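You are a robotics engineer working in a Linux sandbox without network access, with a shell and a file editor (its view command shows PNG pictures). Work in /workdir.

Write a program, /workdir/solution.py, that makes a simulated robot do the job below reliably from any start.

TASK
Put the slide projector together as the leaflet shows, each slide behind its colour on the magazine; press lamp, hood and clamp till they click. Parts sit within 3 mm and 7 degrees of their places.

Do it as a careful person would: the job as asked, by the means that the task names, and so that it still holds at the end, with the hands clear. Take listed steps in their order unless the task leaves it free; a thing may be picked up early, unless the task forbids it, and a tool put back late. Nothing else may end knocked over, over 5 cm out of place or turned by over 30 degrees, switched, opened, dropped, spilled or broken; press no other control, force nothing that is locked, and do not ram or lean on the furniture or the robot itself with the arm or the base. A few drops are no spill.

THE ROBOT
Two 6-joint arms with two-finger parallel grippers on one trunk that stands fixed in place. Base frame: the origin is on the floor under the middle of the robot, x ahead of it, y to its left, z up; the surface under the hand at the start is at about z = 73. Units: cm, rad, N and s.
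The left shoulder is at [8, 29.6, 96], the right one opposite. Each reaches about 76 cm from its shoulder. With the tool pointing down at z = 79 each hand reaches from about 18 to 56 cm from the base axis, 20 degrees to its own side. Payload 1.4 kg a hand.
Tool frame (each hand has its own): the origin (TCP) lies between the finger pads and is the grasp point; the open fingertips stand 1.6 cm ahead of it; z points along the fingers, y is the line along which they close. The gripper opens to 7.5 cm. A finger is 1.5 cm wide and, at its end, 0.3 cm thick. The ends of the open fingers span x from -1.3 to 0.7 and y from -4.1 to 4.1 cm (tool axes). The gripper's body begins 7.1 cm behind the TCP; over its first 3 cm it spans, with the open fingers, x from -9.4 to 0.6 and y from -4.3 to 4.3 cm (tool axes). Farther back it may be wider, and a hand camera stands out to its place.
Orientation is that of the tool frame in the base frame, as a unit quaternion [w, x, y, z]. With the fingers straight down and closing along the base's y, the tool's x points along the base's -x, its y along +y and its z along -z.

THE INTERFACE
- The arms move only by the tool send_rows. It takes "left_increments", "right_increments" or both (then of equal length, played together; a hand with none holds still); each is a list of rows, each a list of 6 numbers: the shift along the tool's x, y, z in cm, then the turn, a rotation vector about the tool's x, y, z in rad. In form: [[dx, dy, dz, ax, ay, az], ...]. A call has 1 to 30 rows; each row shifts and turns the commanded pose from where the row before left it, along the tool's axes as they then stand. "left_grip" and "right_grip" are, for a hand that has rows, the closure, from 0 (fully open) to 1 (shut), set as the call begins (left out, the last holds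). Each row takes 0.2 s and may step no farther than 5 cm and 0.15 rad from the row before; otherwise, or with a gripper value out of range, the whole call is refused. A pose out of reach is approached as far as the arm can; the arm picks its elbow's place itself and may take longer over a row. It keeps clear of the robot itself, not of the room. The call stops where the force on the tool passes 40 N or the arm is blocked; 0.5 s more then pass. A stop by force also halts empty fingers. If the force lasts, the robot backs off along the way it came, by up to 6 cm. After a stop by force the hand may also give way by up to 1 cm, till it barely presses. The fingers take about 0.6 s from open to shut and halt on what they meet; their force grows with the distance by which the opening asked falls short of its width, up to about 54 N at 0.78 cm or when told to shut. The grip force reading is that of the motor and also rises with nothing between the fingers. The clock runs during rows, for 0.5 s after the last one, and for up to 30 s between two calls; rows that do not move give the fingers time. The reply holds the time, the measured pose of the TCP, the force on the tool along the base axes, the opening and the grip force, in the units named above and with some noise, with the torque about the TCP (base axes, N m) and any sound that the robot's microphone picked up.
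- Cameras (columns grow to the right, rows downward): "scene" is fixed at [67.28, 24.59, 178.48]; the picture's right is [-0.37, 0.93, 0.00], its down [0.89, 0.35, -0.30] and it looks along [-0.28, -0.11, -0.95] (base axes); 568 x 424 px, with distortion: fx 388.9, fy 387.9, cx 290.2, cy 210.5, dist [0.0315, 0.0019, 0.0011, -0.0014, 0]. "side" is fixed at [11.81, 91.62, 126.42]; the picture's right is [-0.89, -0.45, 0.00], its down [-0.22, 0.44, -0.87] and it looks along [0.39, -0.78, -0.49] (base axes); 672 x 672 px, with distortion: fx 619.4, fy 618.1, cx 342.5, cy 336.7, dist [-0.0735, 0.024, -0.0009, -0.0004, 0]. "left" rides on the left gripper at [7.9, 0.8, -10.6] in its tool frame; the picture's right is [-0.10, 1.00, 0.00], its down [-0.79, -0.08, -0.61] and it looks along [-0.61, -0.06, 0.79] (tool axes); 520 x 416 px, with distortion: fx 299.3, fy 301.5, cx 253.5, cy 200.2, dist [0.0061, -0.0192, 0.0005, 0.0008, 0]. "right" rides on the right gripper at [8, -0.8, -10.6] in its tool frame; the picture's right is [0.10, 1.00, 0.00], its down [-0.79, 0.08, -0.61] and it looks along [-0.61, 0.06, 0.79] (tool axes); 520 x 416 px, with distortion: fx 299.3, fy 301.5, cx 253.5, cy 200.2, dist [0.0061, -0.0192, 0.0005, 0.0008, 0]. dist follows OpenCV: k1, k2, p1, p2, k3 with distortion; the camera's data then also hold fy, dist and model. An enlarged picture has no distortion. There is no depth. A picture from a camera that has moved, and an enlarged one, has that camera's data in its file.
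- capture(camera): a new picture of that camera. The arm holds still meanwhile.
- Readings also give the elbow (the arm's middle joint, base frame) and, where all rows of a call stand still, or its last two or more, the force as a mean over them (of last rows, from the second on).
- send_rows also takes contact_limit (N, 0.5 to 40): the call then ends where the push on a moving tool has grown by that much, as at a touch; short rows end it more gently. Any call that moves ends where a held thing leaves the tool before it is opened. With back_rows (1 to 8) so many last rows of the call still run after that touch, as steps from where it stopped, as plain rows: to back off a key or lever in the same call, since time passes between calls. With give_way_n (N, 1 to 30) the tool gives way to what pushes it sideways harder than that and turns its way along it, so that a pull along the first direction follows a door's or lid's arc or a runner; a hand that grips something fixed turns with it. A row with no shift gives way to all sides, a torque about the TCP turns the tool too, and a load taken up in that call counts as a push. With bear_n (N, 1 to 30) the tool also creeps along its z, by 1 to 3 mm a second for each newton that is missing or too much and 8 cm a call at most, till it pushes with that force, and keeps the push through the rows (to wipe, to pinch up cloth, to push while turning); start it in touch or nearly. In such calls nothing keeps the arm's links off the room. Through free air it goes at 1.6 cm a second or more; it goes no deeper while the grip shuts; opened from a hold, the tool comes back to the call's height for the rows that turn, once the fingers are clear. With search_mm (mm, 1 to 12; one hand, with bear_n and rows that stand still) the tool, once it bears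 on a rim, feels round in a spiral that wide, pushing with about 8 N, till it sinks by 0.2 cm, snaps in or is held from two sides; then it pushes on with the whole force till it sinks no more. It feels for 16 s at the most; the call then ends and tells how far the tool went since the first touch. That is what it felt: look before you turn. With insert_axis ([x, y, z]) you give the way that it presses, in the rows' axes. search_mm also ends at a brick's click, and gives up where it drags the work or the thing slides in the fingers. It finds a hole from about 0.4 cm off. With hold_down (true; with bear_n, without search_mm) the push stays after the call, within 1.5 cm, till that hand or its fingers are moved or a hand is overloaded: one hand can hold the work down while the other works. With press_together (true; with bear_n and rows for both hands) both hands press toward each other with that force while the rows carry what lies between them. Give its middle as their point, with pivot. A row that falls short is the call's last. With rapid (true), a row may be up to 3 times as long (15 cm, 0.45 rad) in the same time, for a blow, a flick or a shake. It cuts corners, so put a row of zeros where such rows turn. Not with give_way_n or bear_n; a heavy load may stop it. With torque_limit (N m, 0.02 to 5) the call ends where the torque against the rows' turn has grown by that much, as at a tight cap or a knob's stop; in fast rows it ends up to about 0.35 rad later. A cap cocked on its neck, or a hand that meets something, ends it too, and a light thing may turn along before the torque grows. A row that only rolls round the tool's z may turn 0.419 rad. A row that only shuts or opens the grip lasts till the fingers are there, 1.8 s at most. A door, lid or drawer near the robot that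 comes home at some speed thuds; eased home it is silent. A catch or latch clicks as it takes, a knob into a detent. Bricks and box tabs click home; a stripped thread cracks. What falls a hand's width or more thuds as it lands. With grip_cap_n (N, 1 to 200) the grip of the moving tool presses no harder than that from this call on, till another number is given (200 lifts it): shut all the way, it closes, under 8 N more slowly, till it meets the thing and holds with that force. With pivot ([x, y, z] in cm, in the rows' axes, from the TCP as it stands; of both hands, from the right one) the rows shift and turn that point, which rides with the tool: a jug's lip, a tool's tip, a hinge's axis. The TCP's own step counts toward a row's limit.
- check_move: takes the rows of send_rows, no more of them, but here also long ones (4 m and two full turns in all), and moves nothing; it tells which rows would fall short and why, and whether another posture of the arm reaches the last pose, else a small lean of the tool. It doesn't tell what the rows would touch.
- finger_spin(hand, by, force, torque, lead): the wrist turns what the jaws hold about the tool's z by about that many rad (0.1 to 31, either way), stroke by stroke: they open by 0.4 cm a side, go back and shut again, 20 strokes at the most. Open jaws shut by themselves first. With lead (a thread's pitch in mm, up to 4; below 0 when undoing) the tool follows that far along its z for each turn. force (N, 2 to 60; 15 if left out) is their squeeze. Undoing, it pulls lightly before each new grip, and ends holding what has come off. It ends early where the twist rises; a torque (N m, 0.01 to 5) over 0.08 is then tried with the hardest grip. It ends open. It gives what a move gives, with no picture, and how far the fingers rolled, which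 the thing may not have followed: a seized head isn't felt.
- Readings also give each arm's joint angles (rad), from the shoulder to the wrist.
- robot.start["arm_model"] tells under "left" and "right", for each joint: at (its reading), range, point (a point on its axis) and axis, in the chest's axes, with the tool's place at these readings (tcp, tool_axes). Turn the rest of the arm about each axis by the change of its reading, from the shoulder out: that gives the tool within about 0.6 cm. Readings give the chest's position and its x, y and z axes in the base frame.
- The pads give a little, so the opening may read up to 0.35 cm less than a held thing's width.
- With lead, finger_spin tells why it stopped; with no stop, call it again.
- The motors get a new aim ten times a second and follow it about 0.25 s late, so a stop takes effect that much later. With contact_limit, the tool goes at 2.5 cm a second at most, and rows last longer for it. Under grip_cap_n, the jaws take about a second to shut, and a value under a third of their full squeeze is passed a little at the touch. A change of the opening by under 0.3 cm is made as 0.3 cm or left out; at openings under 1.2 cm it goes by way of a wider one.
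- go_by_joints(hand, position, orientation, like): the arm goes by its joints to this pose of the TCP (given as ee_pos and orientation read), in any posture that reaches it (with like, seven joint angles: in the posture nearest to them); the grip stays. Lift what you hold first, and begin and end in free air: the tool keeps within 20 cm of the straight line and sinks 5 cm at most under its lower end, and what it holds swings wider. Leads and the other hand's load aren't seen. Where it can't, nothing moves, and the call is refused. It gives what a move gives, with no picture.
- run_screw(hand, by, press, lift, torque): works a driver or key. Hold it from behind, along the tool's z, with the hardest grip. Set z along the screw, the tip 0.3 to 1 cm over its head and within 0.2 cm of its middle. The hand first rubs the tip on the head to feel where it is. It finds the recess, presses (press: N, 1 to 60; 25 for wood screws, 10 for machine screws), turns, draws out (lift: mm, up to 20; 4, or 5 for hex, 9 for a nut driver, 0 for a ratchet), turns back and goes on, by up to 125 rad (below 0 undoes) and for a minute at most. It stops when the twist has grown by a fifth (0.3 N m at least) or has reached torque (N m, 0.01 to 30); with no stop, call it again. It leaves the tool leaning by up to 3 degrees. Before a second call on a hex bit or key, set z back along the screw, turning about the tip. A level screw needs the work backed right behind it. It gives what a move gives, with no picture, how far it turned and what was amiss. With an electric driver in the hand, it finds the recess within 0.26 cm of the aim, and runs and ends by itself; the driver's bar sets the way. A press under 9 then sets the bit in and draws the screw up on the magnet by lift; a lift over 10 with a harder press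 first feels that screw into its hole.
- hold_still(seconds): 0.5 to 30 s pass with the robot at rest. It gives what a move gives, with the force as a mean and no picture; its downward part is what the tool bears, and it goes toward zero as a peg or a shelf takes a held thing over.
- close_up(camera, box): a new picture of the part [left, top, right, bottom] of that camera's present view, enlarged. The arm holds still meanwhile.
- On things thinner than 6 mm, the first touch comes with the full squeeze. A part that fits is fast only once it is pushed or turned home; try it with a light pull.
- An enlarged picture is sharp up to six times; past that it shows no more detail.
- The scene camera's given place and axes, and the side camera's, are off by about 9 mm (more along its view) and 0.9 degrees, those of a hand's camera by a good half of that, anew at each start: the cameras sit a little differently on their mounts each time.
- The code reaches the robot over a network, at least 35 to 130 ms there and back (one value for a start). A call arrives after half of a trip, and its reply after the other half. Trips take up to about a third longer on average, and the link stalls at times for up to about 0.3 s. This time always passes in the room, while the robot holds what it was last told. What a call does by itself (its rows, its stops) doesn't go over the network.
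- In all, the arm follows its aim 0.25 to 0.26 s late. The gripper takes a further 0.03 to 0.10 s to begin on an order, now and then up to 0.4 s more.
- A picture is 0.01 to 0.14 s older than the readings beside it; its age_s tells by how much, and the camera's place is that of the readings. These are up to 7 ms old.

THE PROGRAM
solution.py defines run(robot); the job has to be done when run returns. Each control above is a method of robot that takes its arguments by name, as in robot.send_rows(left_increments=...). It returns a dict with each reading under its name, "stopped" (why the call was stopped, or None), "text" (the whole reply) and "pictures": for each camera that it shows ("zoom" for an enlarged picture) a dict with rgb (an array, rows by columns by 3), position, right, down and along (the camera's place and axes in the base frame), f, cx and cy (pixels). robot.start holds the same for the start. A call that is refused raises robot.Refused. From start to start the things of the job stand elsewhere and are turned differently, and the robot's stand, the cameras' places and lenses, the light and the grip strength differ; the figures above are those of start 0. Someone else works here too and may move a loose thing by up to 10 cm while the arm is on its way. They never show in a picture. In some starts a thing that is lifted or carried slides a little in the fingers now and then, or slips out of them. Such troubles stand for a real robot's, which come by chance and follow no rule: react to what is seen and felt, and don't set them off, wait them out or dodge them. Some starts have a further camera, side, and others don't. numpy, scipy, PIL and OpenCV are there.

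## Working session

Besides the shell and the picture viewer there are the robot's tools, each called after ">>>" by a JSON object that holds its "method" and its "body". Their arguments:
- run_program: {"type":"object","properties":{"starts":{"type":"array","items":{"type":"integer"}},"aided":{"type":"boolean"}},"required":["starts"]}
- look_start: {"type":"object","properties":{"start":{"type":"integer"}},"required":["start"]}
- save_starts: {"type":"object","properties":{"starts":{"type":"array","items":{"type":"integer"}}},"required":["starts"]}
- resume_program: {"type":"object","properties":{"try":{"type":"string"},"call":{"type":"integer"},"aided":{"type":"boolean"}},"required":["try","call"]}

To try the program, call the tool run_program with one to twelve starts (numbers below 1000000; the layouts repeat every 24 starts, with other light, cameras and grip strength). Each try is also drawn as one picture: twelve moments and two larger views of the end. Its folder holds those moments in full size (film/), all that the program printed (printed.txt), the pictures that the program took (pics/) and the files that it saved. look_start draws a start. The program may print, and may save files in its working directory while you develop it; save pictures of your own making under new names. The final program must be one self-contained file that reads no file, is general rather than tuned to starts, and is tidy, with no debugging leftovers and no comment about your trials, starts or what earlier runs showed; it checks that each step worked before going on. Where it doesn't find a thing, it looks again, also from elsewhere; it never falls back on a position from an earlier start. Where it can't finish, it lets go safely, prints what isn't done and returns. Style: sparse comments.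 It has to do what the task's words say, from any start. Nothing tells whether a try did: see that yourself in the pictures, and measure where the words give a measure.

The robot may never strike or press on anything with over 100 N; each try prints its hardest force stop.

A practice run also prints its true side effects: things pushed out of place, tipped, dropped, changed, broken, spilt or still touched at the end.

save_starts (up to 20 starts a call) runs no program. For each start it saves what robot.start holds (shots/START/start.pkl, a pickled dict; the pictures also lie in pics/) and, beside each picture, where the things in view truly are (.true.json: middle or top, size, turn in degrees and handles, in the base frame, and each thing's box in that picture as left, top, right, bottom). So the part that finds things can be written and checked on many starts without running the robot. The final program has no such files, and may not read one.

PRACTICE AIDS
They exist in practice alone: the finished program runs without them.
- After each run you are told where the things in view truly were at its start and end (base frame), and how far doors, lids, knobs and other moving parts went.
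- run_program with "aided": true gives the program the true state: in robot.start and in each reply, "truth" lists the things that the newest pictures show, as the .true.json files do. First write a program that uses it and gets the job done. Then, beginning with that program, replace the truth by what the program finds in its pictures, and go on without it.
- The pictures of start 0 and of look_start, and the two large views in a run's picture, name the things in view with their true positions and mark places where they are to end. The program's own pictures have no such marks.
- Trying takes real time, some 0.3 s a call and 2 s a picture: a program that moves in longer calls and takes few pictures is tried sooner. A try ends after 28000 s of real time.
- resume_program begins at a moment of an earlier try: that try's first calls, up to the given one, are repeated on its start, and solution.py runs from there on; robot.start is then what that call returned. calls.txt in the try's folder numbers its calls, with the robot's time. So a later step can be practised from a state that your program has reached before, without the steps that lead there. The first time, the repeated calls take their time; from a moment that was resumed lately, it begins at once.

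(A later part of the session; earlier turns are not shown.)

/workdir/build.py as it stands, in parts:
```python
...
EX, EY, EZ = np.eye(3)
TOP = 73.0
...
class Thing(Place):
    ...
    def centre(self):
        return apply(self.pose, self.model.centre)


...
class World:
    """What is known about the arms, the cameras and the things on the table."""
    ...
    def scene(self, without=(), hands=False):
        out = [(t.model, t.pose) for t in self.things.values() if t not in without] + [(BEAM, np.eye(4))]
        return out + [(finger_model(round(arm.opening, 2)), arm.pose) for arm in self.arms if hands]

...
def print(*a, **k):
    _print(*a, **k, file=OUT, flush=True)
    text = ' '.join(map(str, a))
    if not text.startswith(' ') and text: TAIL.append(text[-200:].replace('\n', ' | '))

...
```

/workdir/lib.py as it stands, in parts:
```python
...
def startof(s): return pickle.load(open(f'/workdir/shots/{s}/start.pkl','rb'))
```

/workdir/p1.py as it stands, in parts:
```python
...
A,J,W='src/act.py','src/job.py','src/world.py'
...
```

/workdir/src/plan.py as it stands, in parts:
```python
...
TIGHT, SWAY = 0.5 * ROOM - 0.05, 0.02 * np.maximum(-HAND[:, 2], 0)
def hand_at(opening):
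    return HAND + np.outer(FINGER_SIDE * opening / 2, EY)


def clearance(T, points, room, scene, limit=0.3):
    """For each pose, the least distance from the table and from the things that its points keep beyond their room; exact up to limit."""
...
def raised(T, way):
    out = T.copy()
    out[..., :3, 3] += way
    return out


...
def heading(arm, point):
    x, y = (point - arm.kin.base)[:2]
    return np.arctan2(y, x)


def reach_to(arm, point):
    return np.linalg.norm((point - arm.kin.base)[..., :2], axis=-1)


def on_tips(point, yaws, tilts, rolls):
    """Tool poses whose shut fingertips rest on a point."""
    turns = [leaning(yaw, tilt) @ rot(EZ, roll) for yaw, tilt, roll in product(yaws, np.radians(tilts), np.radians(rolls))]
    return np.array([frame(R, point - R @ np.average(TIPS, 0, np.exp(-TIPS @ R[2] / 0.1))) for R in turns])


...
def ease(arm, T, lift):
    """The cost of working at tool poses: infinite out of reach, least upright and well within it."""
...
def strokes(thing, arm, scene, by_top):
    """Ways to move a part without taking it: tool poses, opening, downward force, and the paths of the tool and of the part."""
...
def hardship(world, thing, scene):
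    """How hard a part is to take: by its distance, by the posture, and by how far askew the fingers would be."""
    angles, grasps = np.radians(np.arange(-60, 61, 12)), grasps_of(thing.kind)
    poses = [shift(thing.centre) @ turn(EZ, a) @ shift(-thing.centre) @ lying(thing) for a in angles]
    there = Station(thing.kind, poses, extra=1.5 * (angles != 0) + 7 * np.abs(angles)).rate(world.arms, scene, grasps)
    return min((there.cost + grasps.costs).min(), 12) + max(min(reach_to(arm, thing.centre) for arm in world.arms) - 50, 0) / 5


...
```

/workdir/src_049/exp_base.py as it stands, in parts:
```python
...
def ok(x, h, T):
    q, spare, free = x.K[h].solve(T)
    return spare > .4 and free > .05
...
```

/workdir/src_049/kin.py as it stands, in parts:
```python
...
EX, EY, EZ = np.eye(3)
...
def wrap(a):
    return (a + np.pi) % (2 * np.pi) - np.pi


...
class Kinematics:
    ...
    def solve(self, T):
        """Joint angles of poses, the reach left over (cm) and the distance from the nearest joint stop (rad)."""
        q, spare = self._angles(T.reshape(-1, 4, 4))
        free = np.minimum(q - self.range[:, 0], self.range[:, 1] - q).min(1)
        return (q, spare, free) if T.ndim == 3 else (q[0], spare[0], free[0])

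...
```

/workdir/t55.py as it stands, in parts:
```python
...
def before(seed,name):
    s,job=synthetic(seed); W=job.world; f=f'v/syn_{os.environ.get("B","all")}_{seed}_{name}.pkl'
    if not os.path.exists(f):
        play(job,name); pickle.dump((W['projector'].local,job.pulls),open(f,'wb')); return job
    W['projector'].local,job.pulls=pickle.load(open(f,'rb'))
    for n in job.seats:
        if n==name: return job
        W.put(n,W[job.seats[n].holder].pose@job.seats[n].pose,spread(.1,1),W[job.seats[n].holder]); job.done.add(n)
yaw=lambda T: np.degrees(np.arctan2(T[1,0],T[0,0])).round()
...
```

```bash
cd /workdir && cat src/models.py | sed -n 1,133p | cut -c1-220 | grep -v '^$' | head -120
```

```text
COLOURS = {
    'unknown': (100, 100, 100), 'glass': (100, 100, 100), 'table': (62, 78, 66), 'wood': (134, 110, 75),
    'deck': (93, 97, 97), 'dark': (47, 47, 45), 'finger': (56, 55, 52), 'china': (178, 174, 157),
    'cream': (151, 146, 125), 'beige': (129, 116, 87), 'steel': (134, 133, 123), 'brass': (133, 105, 44),
    'bulb': (141, 138, 124), 'scarlet': (133, 63, 54), 'filter': (70, 109, 74), 'paper': (194, 188, 168),
    'red': (143, 64, 53), 'orange': (174, 105, 57), 'yellow': (175, 149, 61), 'green': (70, 105, 68),
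    'blue': (59, 78, 115), 'purple': (89, 64, 105), 'white': (172, 168, 154)}
PAINTS = {name: k for k, name in enumerate(COLOURS)}
LABELS = ('red', 'orange', 'yellow', 'green', 'blue', 'purple', 'white')
PLATES = ('mirror', 'filter', 'condenser', *LABELS)
SIGNS = (-1, 1)
DECK, AXIS_Y, AXIS_Z, BOARD = 3.0, 4.0, 6.3, 0.8
SLOTS = {'mirror': (-11.0, 0.38), 'rear': (-5.0, 0.48), 'filter': (-2.8, 0.28), 'front': (-0.6, 0.48)}
SOCKET_X, HOOD_X, GATE_X, CRADLE_X, WELL = -8.1, -5.7, 2.6, 8.4, (1.0, -4.8)
OPTICS_HOLDERS = ((-7.5, 0.38), (-2.5, 0.48), (2.5, 0.48), (7.5, 0.28))
SLIDE_HOLDERS = tuple((3.0 * k, 0.23) for k in range(-3, 4))
SLIDE_SLOTS = 1.5 * np.arange(-3, 4)
HOLDER_Y, RING, LENS_REST, LENS_OFFSET = -10.5, (5.0, -0.5), (-4.55, 9.52), 0.58
def slot(x, y, half, foot, top, paint, cut):
    out = []
    for s in SIGNS:
        inner = y + s * 2.58
        out.append(bevelled(x - half - 0.26, x + half + 0.26, inner, inner + s * 0.26, foot, top, 0.2, (0, 0, cut, 0), paint))
        out += [bevelled(x + t * half, x + t * (half + 0.26), y + s * 2.15, inner, foot, top, 0.2, (cut, 0, 0, 0), paint) for t in SIGNS]
    return out
def cradle(x, y, foot, bed, top, paint):
    out = [box(x + t * 1.28, x + t * 2.11, y - 1.96, y + 1.96, foot, bed, paint) for t in SIGNS]
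    return out + [bevelled(x + t * 1.28, x + t * 2.11, y + s * 1.96, y + s * 2.71, foot, top, 0.22, (0.19, 0.19, 0.17, 0), paint)
                  for s in SIGNS for t in SIGNS]
def fence(x, y, a, b, top, paint):
    out = [bevelled(x + s * a, x + s * (a + 0.4), y - b - 0.4, y + b + 0.4, DECK, top, 0.24, (0.22, 0, 0, 0), paint) for s in SIGNS]
    return out + [bevelled(x - a, x + a, y + s * b, y + s * (b + 0.4), DECK, top, 0.24, (0, 0, 0.22, 0), paint) for s in SIGNS]
def disc(radius, level, paint, axis=2, centre=(0, 0), height=0.01):
    return lathe([(level, radius), (level + height, radius)], paint, axis, centre)
def projector_model():
    y = AXIS_Y
    out = [rounded(-13.5, 13.5, -8.8, 8.8, 0, DECK, 1.2, 0.25, 'deck', steps=6)]
    for x, half in SLOTS.values():
        out += [box(x - half, x + half, y - 2.58, y + 2.58, DECK, 3.8, 'dark'), *slot(x, y, half, DECK, 5.8, 'dark', 0.11)]
    out += [disc(1.41, DECK, 'china', 2, (SOCKET_X, y), 1.4), disc(0.95, 4.4, 'glass', 2, (SOCKET_X, y))]
    for y0, y1, z0, z1 in ((-3.2, 3.2, DECK, 4.5), (-3.2, 3.2, 8.1, 9.6), (-3.2, -1.8, 4.5, 8.1), (1.8, 3.2, 4.5, 8.1)):
        out.append(rounded(GATE_X - 0.4, GATE_X + 0.4, y + y0, y + y1, z0, z1, 0.12, 0.12, 'dark'))
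    out += cradle(CRADLE_X, y, DECK, 4.4, 6.5, 'deck')
    out += [box(CRADLE_X - 1.28, CRADLE_X + 1.28, y + s * 1.96, y + s * 2.71, DECK, 5.3, 'deck') for s in SIGNS]
    out += fence(HOOD_X, y, 6.67, 3.77, 3.6, 'deck') + fence(*WELL, 5.72, 2.9, 3.7, 'dark')
    return Model(out + [disc(0.22, DECK, 'steel', 2, (s * 12.4, v), 0.05) for s in SIGNS for v in (-7.7, -1.43)])
def magazine_model():
    a, b, inner_a, inner_b, floor = 5.66, 2.835, 5.34, 2.535, 0.375
    out = [box(-inner_a, inner_a, -inner_b, inner_b, 0, floor, 'beige')]
    for s in SIGNS:
        out.append(box(s * inner_a, s * a, -b, b, 0, 2.6, 'beige'))
        out.append(bevelled(-inner_a, inner_a, s * inner_b, s * b, 0, 2.6, 0.15, (0, 0, 0.13, 0), 'beige'))
        for k in range(8):
            x0, x1 = max(1.5 * (k - 4) + 0.2, -inner_a), min(1.5 * (k - 3) - 0.2, inner_a)
            out.append(bevelled(x0, x1, s * 1.93, s * inner_b, floor, 2.57, 0.22, (0.22 * (k > 0), 0.22 * (k < 7), 0, 0), 'beige'))
    out.append(rounded(a - 0.2, a + 1.53, -0.98, 0.98, 1.36, 2.34, 0.15, 0.15, 'dark'))
    return Model(out + [box(x - 0.6, x + 0.6, -b - 0.01, -b, 0.89, 2.3, 'unknown') for x in SLIDE_SLOTS])
def lens_model():
    return Model([disc(2.145, -3.85, 'dark', 0, height=1.1), disc(1.91, -2.75, 'steel', 0, height=4.41),
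                  disc(2.17, 1.7, 'dark', 0, height=2.15), disc(2.21, 2.46, 'scarlet', 0, height=0.31)])
def hood_model():
    vents = [box(x - 0.114, x + 0.114, s * 3.69, s * 3.7, 2.32, 5.33, 'dark') for s in SIGNS for x in -5.12 + 0.702 * np.arange(9)]
    walls = [box(*span, 0, 6.8, 'cream') for s in SIGNS for span in ((-6.6, 6.6, s * 3.44, s * 3.69), (s * 6.35, s * 6.6, -3.44, 3.44))]
    roof = [box(-6.35, 6.35, -3.44, 3.44, *layer) for layer in ((6.55, 6.6, 'unknown'), (6.6, 6.8, 'cream', 'none'))]
    handle = rounded(-4.72, 2.86, -1.45, 1.45, 6.8, 8.56, 0.17, 0.17, 'dark', foot=False)
    return Model([*walls, *roof, handle, disc(1.89, 6.34, 'glass', 0, (0, 3.3), 0.27), *vents])
def lamp_model():
    return Model([lathe([(0, 0.63), (0.15, 0.8), (1.69, 0.8)], 'brass'),
                  lathe([(1.69, 0.82), (2.08, 1.1), (5.02, 1.1)], 'bulb', edges='outline'),
                  lathe([(5.02, 1.09), (5.34, 1.09), (5.66, 0.92), (6.0, 0.66)], 'dark', edges='outline'), disc(1.092, 5.02, 'dark')])
def clamp_model():
    legs = [bevelled(-1.2, 1.2, s * 1.95, s * 2.63, 3.05, 0, 0.3, (0.18, 0.18, 0.2, 0), 'scarlet') for s in SIGNS]
    return Model([rounded(-1.2, 1.2, -2.63, 2.63, 3.05, 3.68, 0.04, 0.12, 'scarlet', foot=False), *legs])
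def plate_model(half, paint, *windows):
    return Model([box(-half, half, -2.5, 2.5, -2.5, 2.5, paint), *windows])
def tray_model(holders):
    out = [prism(rectangle(-10.74, 10.74, -15, 15, 1.0, 6), 0, BOARD, 'wood')]
    for x, half in holders:
        out += slot(x, HOLDER_Y, half, BOARD, 2.15, 'wood', 0.01)
    if holders is OPTICS_HOLDERS:
        return Model(out + [disc(1.45, BOARD, 'wood', 2, RING, 1.3), disc(0.95, 2.1, 'glass', 2, RING)])
    return Model(out + (cradle(*LENS_REST, BOARD, 1.4, 3.3, 'wood') if holders else []))
FINGER = ((1.41, -0.51, -0.03, 0.26), (-1.09, -2.94, 0.1, 0.69), (-2.82, -4.33, 0.19, 1.36), (-4.32, -6.23, 0.27, 2.2), (-6.3, -9.4, 0.37, 2.4))
@lru_cache(64)
def finger_model(opening):
    out = [box(-9.4, 0.75, -max(opening / 2 + 2.4, 4.3), max(opening / 2 + 2.4, 4.3), -10, -6.2, 'finger', 'none'),
           lathe([(-30, 4.2), (-10, 3.6)], 'finger', 2, (-4.4, 0), 'none'), box(-1, 10.2, -2, 2, -14, -11, 'finger', 'none')]
    for s in SIGNS:
        rings = [[(x, s * (opening / 2 + y), z) for x, y in ((0.69, inner), (back, inner), (back, outer), (0.69, outer))] for z, back, inner, outer in FINGER]
        out += [Solid(rings[k:k + 2], 'finger', 'outline' if k < 3 else 'none') for k in range(4)]
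    return Model(out)
BULGE = lathe([(-0.75, 0.3), (-0.64, 1.2), (-0.4, 1.9), (0.4, 1.9), (0.64, 1.2), (0.75, 0.3)], 'glass', 0)
BEAM = Model([box(8, 18.4, -50, 50, 77, 88.5, 'unknown', 'none')])
MODELS = {
    'projector': projector_model(), 'magazine': magazine_model(), 'lens': lens_model(), 'hood': hood_model(),
    'lamp': lamp_model(), 'clamp': clamp_model(), 'condenser': plate_model(0.39, 'dark', BULGE),
    'mirror': plate_model(0.3, 'steel', disc(2.06, -0.31, 'dark', 0), disc(2.06, 0.3, 'glass', 0)),
    'filter': plate_model(0.2, 'filter', disc(2.06, -0.21, 'glass', 0, height=0.42)),
    'board': tray_model(()), 'optics tray': tray_model(OPTICS_HOLDERS), 'slide tray': tray_model(SLIDE_HOLDERS),
    'leaflet': Model([prism(np.array([[0, 0], [15.3, 0], [15.2, 26.7]]), -21.1, 21.1, 'paper', 1)]),
    **{c: plate_model(0.15, c, box(-0.16, 0.16, -1.75, 1.75, -1.16, 1.16, 'glass')) for c in LABELS}}
```

```bash
cd /workdir && export OMP_NUM_THREADS=1 OPENBLAS_NUM_THREADS=1 && cat > t57.py <<'EOF'
# why no stroke: python t57.py name seeds
from t55 import *
name=sys.argv[1]
for seed in map(int,sys.argv[2:]):
    job=before(seed,name); W=job.world; t=W[name]; scene=W.scene([t]); arm=min(W.arms,key=lambda a:reach_to(a,t.centre))
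    print(seed,t.centre.round(1),'reach',reach_to(arm,t.centre).round(1),'rel yaw',np.degrees(wrap(np.radians(yaw(t.pose))-heading(arm,t.centre))).round(),'hard',round(hardship(W,t,scene),1),end=' | ')
    for T,opening,force,paths in strokes(t,arm,scene,True):
        hand,cost=hand_at(opening),ease(arm,T,1.5); ok=np.isfinite(cost); n0=ok.sum(); sp=arm.solve(T)[1]
        tb=clearance(T,hand,TIGHT,scene)>0
        ok&=clearance(raised(T,bool(force)*EZ),hand,0.35+4*SWAY,[(t.model,t.pose)])>0
        print(f'F{force} {n0}/{ok.sum()}/{(ok&tb).sum()} sp{sp[tb].max(initial=-99):.1f}',end='; ')
    print()
EOF
(B=22,5 python t57.py lens 204 210 215 216 220 221 > v/o1.txt & B=22,5 python t57.py lens 230 236 239 244 248 249 > v/o2.txt; wait); cat v/o1.txt v/o2.txt; sed -n '/^class Kinematics/,$p' src/kin.py | head -50
```

```text
204 [ 79.  -11.3  75.2] reach 75.4 rel yaw -106.0 hard 17.1 | F2.5 0/0/0 sp-8.2; F2.5 0/0/0 sp-5.0; F2.5 0/0/0 sp-4.4; F2.5 0/0/0 sp-3.8; F2.5 0/0/0 sp-4.5; F2.5 0/0/0 sp-6.3; F3.5 0/0/0 sp-8.0; F3.5 0/0/0 sp-7.7; F3.5 0/0/0 sp-7.5; 
210 [77.2 -5.1 75.2] reach 75.4 rel yaw -134.0 hard 17.1 | F2.5 0/0/0 sp-7.7; F2.5 0/0/0 sp-4.6; F2.5 0/0/0 sp-2.7; F2.5 0/0/0 sp-2.1; F3.5 0/0/0 sp-3.3; F3.5 0/0/0 sp-1.5; F3.5 2/0/0 sp-1.0; F3.5 0/0/0 sp-5.1; F3.5 0/0/0 sp-4.6; F3.5 0/0/0 sp-4.4; F3.5 0/0/0 sp-9.3; F3.5 0/0/0 sp-7.7; F3.5 0/0/0 sp-7.4; 
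215 [78.4 -2.3 75.2] reach 77.6 rel yaw 77.0 hard 17.5 | F2.5 0/0/0 sp-10.4; F2.5 0/0/0 sp-7.3; F2.5 0/0/0 sp-5.4; F2.5 0/0/0 sp-4.8; F2.5 0/0/0 sp-6.7; F2.5 0/0/0 sp-9.9; F3.5 0/0/0 sp-11.0; F3.5 0/0/0 sp-11.1; F3.5 0/0/0 sp-10.0; 
216 [77.1 -4.2 75.2] reach 75.7 rel yaw -153.0 hard 17.1 | F2.5 0/0/0 sp-7.4; F2.5 0/0/0 sp-4.4; F2.5 0/0/0 sp-2.5; F3.5 0/0/0 sp-3.5; F3.5 1/0/0 sp-2.4; F3.5 3/1/0 sp-0.1; F3.5 0/0/0 sp-5.4; F3.5 0/0/0 sp-3.1; F3.5 2/0/0 sp-0.8; F3.5 0/0/0 sp-7.2; F3.5 0/0/0 sp-6.3; F3.5 0/0/0 sp-2.7; F3.5 0/0/0 sp-10.1; F3.5 0/0/0 sp-9.2; F3.5 0/0/0 sp-5.9; 
220 [ 77.4 -11.3  75.2] reach 73.9 rel yaw 80.0 hard 16.8 | F2.5 0/0/0 sp-6.8; F2.5 0/0/0 sp-3.6; F2.5 0/0/0 sp-3.0; F2.5 1/0/0 sp-3.9; F2.5 0/0/0 sp-3.0; F2.5 0/0/0 sp-4.9; F3.5 0/0/0 sp-6.4; F3.5 0/0/0 sp-6.2; F3.5 0/0/0 sp-6.2; 
221 [76.8 -8.6 75.2] reach 73.9 rel yaw -66.0 hard 16.8 | F3.5 0/0/0 sp-8.2; F3.5 0/0/0 sp-5.2; F3.5 0/0/0 sp-5.9; F3.5 0/0/0 sp-5.3; F3.5 0/0/0 sp-2.0; F3.5 0/0/0 sp-2.8; F2.5 0/0/0 sp-1.7; F2.5 1/0/0 sp-1.0; F2.5 0/0/0 sp-2.9; F2.5 0/0/0 sp-4.7; F2.5 0/0/0 sp-7.7; 
230 [77.  -2.9 75.2] reach 76.0 rel yaw -13.0 hard 17.2 | F3.5 0/0/0 sp-4.8; F3.5 0/0/0 sp-7.3; F3.5 0/0/0 sp-9.7; F3.5 0/0/0 sp-1.6; F3.5 0/0/0 sp-4.1; F3.5 0/0/0 sp-6.6; F3.5 2/0/0 sp0.4; F3.5 0/0/0 sp-2.1; F3.5 0/0/0 sp-4.7; F3.5 3/1/0 sp-0.2; F3.5 0/0/0 sp-1.5; F3.5 0/0/0 sp-4.1; F3.5 3/1/0 sp-0.8; F3.5 0/0/0 sp-3.4; F3.5 0/0/0 sp-6.1; F2.5 0/0/0 sp-5.5; F2.5 0/0/0 sp-8.4; 
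236 [77.8 -2.2 75.2] reach 77.0 rel yaw 157.0 hard 17.4 | F3.5 0/0/0 sp-12.8; F3.5 0/0/0 sp-13.2; F3.5 0/0/0 sp-10.9; F3.5 0/0/0 sp-10.0; F3.5 0/0/0 sp-10.8; F3.5 0/0/0 sp-8.4; F3.5 0/0/0 sp-6.8; F3.5 0/0/0 sp-5.9; F3.5 1/0/0 sp-3.5; F3.5 0/0/0 sp-4.9; F3.5 0/0/0 sp-2.5; F3.5 2/0/0 sp-0.0; F3.5 0/0/0 sp-6.9; F3.5 0/0/0 sp-4.4; F3.5 1/0/0 sp-1.9; F2.5 0/0/0 sp-6.8; F2.5 0/0/0 sp-9.7; 
239 [ 79.2 -13.6  75.2] reach 75.1 rel yaw -122.0 hard 17.0 | F2.5 0/0/0 sp-7.6; F2.5 0/0/0 sp-5.7; F2.5 0/0/0 sp-3.9; F2.5 0/0/0 sp-3.3; F2.5 0/0/0 sp-4.0; F3.5 0/0/0 sp-5.5; F3.5 0/0/0 sp-4.3; F3.5 0/0/0 sp-3.2; F3.5 0/0/0 sp-9.6; F3.5 0/0/0 sp-7.4; F3.5 0/0/0 sp-6.5; 
244 [ 78.  -13.9  75.2] reach 73.8 rel yaw 148.0 hard 16.8 | F3.5 0/0/0 sp-7.1; F3.5 0/0/0 sp-5.1; F3.5 0/0/0 sp-3.2; F3.5 0/0/0 sp-5.2; F3.5 0/0/0 sp-3.1; F3.5 2/0/0 sp0.2; F3.5 0/0/0 sp-3.4; F3.5 2/0/0 sp-1.2; F3.5 4/2/1 sp1.0; F3.5 0/0/0 sp-2.9; F3.5 3/1/0 sp-0.6; F3.5 4/2/0 sp-1.5; F2.5 1/0/0 sp-3.5; F2.5 0/0/0 sp-3.8; F2.5 0/0/0 sp-6.8; 
248 [77.  -4.9 75.2] reach 75.3 rel yaw 105.0 hard 17.1 | F3.5 0/0/0 sp-6.8; F3.5 0/0/0 sp-6.5; F3.5 0/0/0 sp-6.4; F2.5 0/0/0 sp-5.1; F2.5 0/0/0 sp-3.1; F2.5 0/0/0 sp-3.8; F2.5 0/0/0 sp-5.8; F2.5 0/0/0 sp-6.2; F2.5 0/0/0 sp-10.4; 
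249 [77.7 -3.7 75.2] reach 76.4 rel yaw 21.0 hard 17.3 | F2.5 0/0/0 sp-8.0; F2.5 0/0/0 sp-4.9; F3.5 2/0/0 sp0.0; F3.5 0/0/0 sp-2.5; F3.5 0/0/0 sp-5.1; F3.5 3/1/0 sp-0.7; F3.5 0/0/0 sp-3.2; F3.5 0/0/0 sp-4.4; F3.5 2/0/0 sp-1.4; F3.5 0/0/0 sp-5.3; F3.5 0/0/0 sp-6.3; F3.5 0/0/0 sp-4.6; F3.5 0/0/0 sp-7.0; F3.5 0/0/0 sp-9.4; F3.5 0/0/0 sp-7.6; F3.5 0/0/0 sp-9.9; F3.5 0/0/0 sp-11.0; 
class Kinematics:
    """Closed-form model of one arm, with its sizes taken from the robot's own description."""

    def __init__(self, model, chest):
        keep = [0, 1, 3, 4, 5, 6]
        self.at = np.array(model['at'])[keep]
        self.range = np.array(model['range'])[keep]
        self.point = np.array(model['point'])[keep] + chest
        self.axis = unit(np.array(model['axis'])[keep])
        R = Rot.from_matrix(np.array(model['tool_axes']).T).as_matrix()
        self.tool = frame(R, np.array(model['tcp']) + chest)
        P, A = self.point, self.axis
        self.base = np.array([P[0, 0], P[0, 1], P[1, 2]])
        out = np.cross(A[1], EZ)
        self.azimuth = np.arctan2(out[1], out[0])
        self.spin = np.sign(A[0, 2])
        self.r0 = (P[1] - self.base) @ out
        upper, fore = P[2] - P[1], P[3] - P[2]
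        self.l1, self.l2 = np.hypot(upper @ out, upper[2]), np.hypot(fore @ out, fore[2])
        link = np.cross(A[4], A[3])
        link *= np.sign(link @ R[:, 2])
        self.l3 = (P[4] - P[3]) @ link
        self.wrist = apply(inv(self.tool), P[3] + self.l3 * link)
        self.zero = np.zeros(6)
        self.sign = np.array([self.spin, 1, 1, 1, np.sign(A[4] @ np.cross(link, A[1])), np.sign(A[5] @ R[:, 2])])
        self.zero = self.at - self._angles(self.tool[None])[0][0]

    def _angles(self, T):
        R, W = T[:, :3, :3], T[:, :3, 3] + T[:, :3, :3] @ self.wrist - self.base
        az = np.arctan2(W[:, 1], W[:, 0])
        out = np.stack([np.cos(az), np.sin(az), 0 * az], 1)
        side = np.cross(EZ, out)
        z = R[:, :, 2]
        pitch = np.arctan2((z * out).sum(1), z[:, 2]) % (2 * np.pi)
        lean = np.arcsin(np.clip((z * side).sum(1), -1, 1))
        ahead = np.cos(pitch)[:, None] * out - np.sin(pitch)[:, None] * EZ
        roll = np.arctan2((np.cross(ahead, R[:, :, 0]) * z).sum(1), (ahead * R[:, :, 0]).sum(1))
        r = np.hypot(W[:, 0], W[:, 1]) - self.r0 - self.l3 * np.sin(pitch)
        h = W[:, 2] - self.l3 * np.cos(pitch)
        d = np.hypot(r, h)
        bend = np.arccos(np.clip((d * d - self.l1 ** 2 - self.l2 ** 2) / (2 * self.l1 * self.l2), -1, 1))
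        first = np.arctan2(r, h) - np.arctan2(self.l2 * np.sin(bend), self.l1 + self.l2 * np.cos(bend))
        q = np.stack([az, first, bend, pitch - first - bend, lean, roll], 1) * self.sign + self.zero
        return q, self.l1 + self.l2 - d

    def solve(self, T):
        """Joint angles of poses, the reach left over (cm) and the distance from the nearest joint stop (rad)."""
        q, spare = self._angles(T.reshape(-1, 4, 4))
        free = np.minimum(q - self.range[:, 0], self.range[:, 1] - q).min(1)
        return (q, spare, free) if T.ndim == 3 else (q[0], spare[0], free[0])
```

```bash
cd /workdir && export OMP_NUM_THREADS=1 OPENBLAS_NUM_THREADS=1 && cat > t58.py <<'EOF'
from lib import *
W=World(startof(22)); arm=W.arms[1]; print(arm.kin.base.round(1),arm.kin.wrist.round(1),np.round([arm.kin.l1,arm.kin.l2,arm.kin.l3,arm.kin.r0],1),arm.kin.range.round(2).tolist())
tilts,rolls=range(30,96,3),range(-180,180,15); TR=list(product(tilts,rolls))
for h in (0.5,1.5,2.5,4.4):
  out=f'h={h}: '
  for yw in (0,15,30,45,60,75):
    best=None
    for r in np.arange(60,90,.5):
        P=np.array([*(arm.kin.base+r*EX)[:2],TOP+h]); T=on_tips(P,[np.radians(yw)],tilts,rolls)
        q,sp,fr=arm.solve(T); ok=(sp>.5)&(fr>.06)&(clearance(T,hand_at(0),TIGHT,[])>0)
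        if ok.any(): best=r,TR[np.flatnonzero(ok)[sp[ok].argmax()]]
    out+=f' yaw{yw} {best}'
  print(out.replace('np.float64',''))
EOF
python t58.py
```

```text
[  6. -30.  96.] [ -4.4   0.  -16.6] [26.4 25.2  7.4  2. ] [[-2.58, 3.02], [-1.54, 2.06], [0.03, 3.05], [-1.54, 1.54], [0.03, 3.11], [-2.06, 2.06]]
h=0.5:  yaw0 ((74.0), (63, -90)) yaw15 ((75.0), (63, -90)) yaw30 ((74.0), (63, -90)) yaw45 ((71.5), (63, -75)) yaw60 ((66.5), (63, -60)) yaw75 None
h=1.5:  yaw0 ((75.0), (69, -90)) yaw15 ((76.0), (69, -90)) yaw30 ((75.0), (69, -90)) yaw45 ((72.5), (69, -75)) yaw60 ((67.5), (69, -60)) yaw75 None
h=2.5:  yaw0 ((75.5), (75, 90)) yaw15 ((76.0), (75, -75)) yaw30 ((75.5), (75, -75)) yaw45 ((73.0), (75, -75)) yaw60 ((68.0), (72, -60)) yaw75 None
h=4.4:  yaw0 ((76.0), (78, 60)) yaw15 ((76.5), (78, -75)) yaw30 ((76.0), (78, -75)) yaw45 ((73.5), (78, -75)) yaw60 ((69.5), (84, -75)) yaw75 None
```

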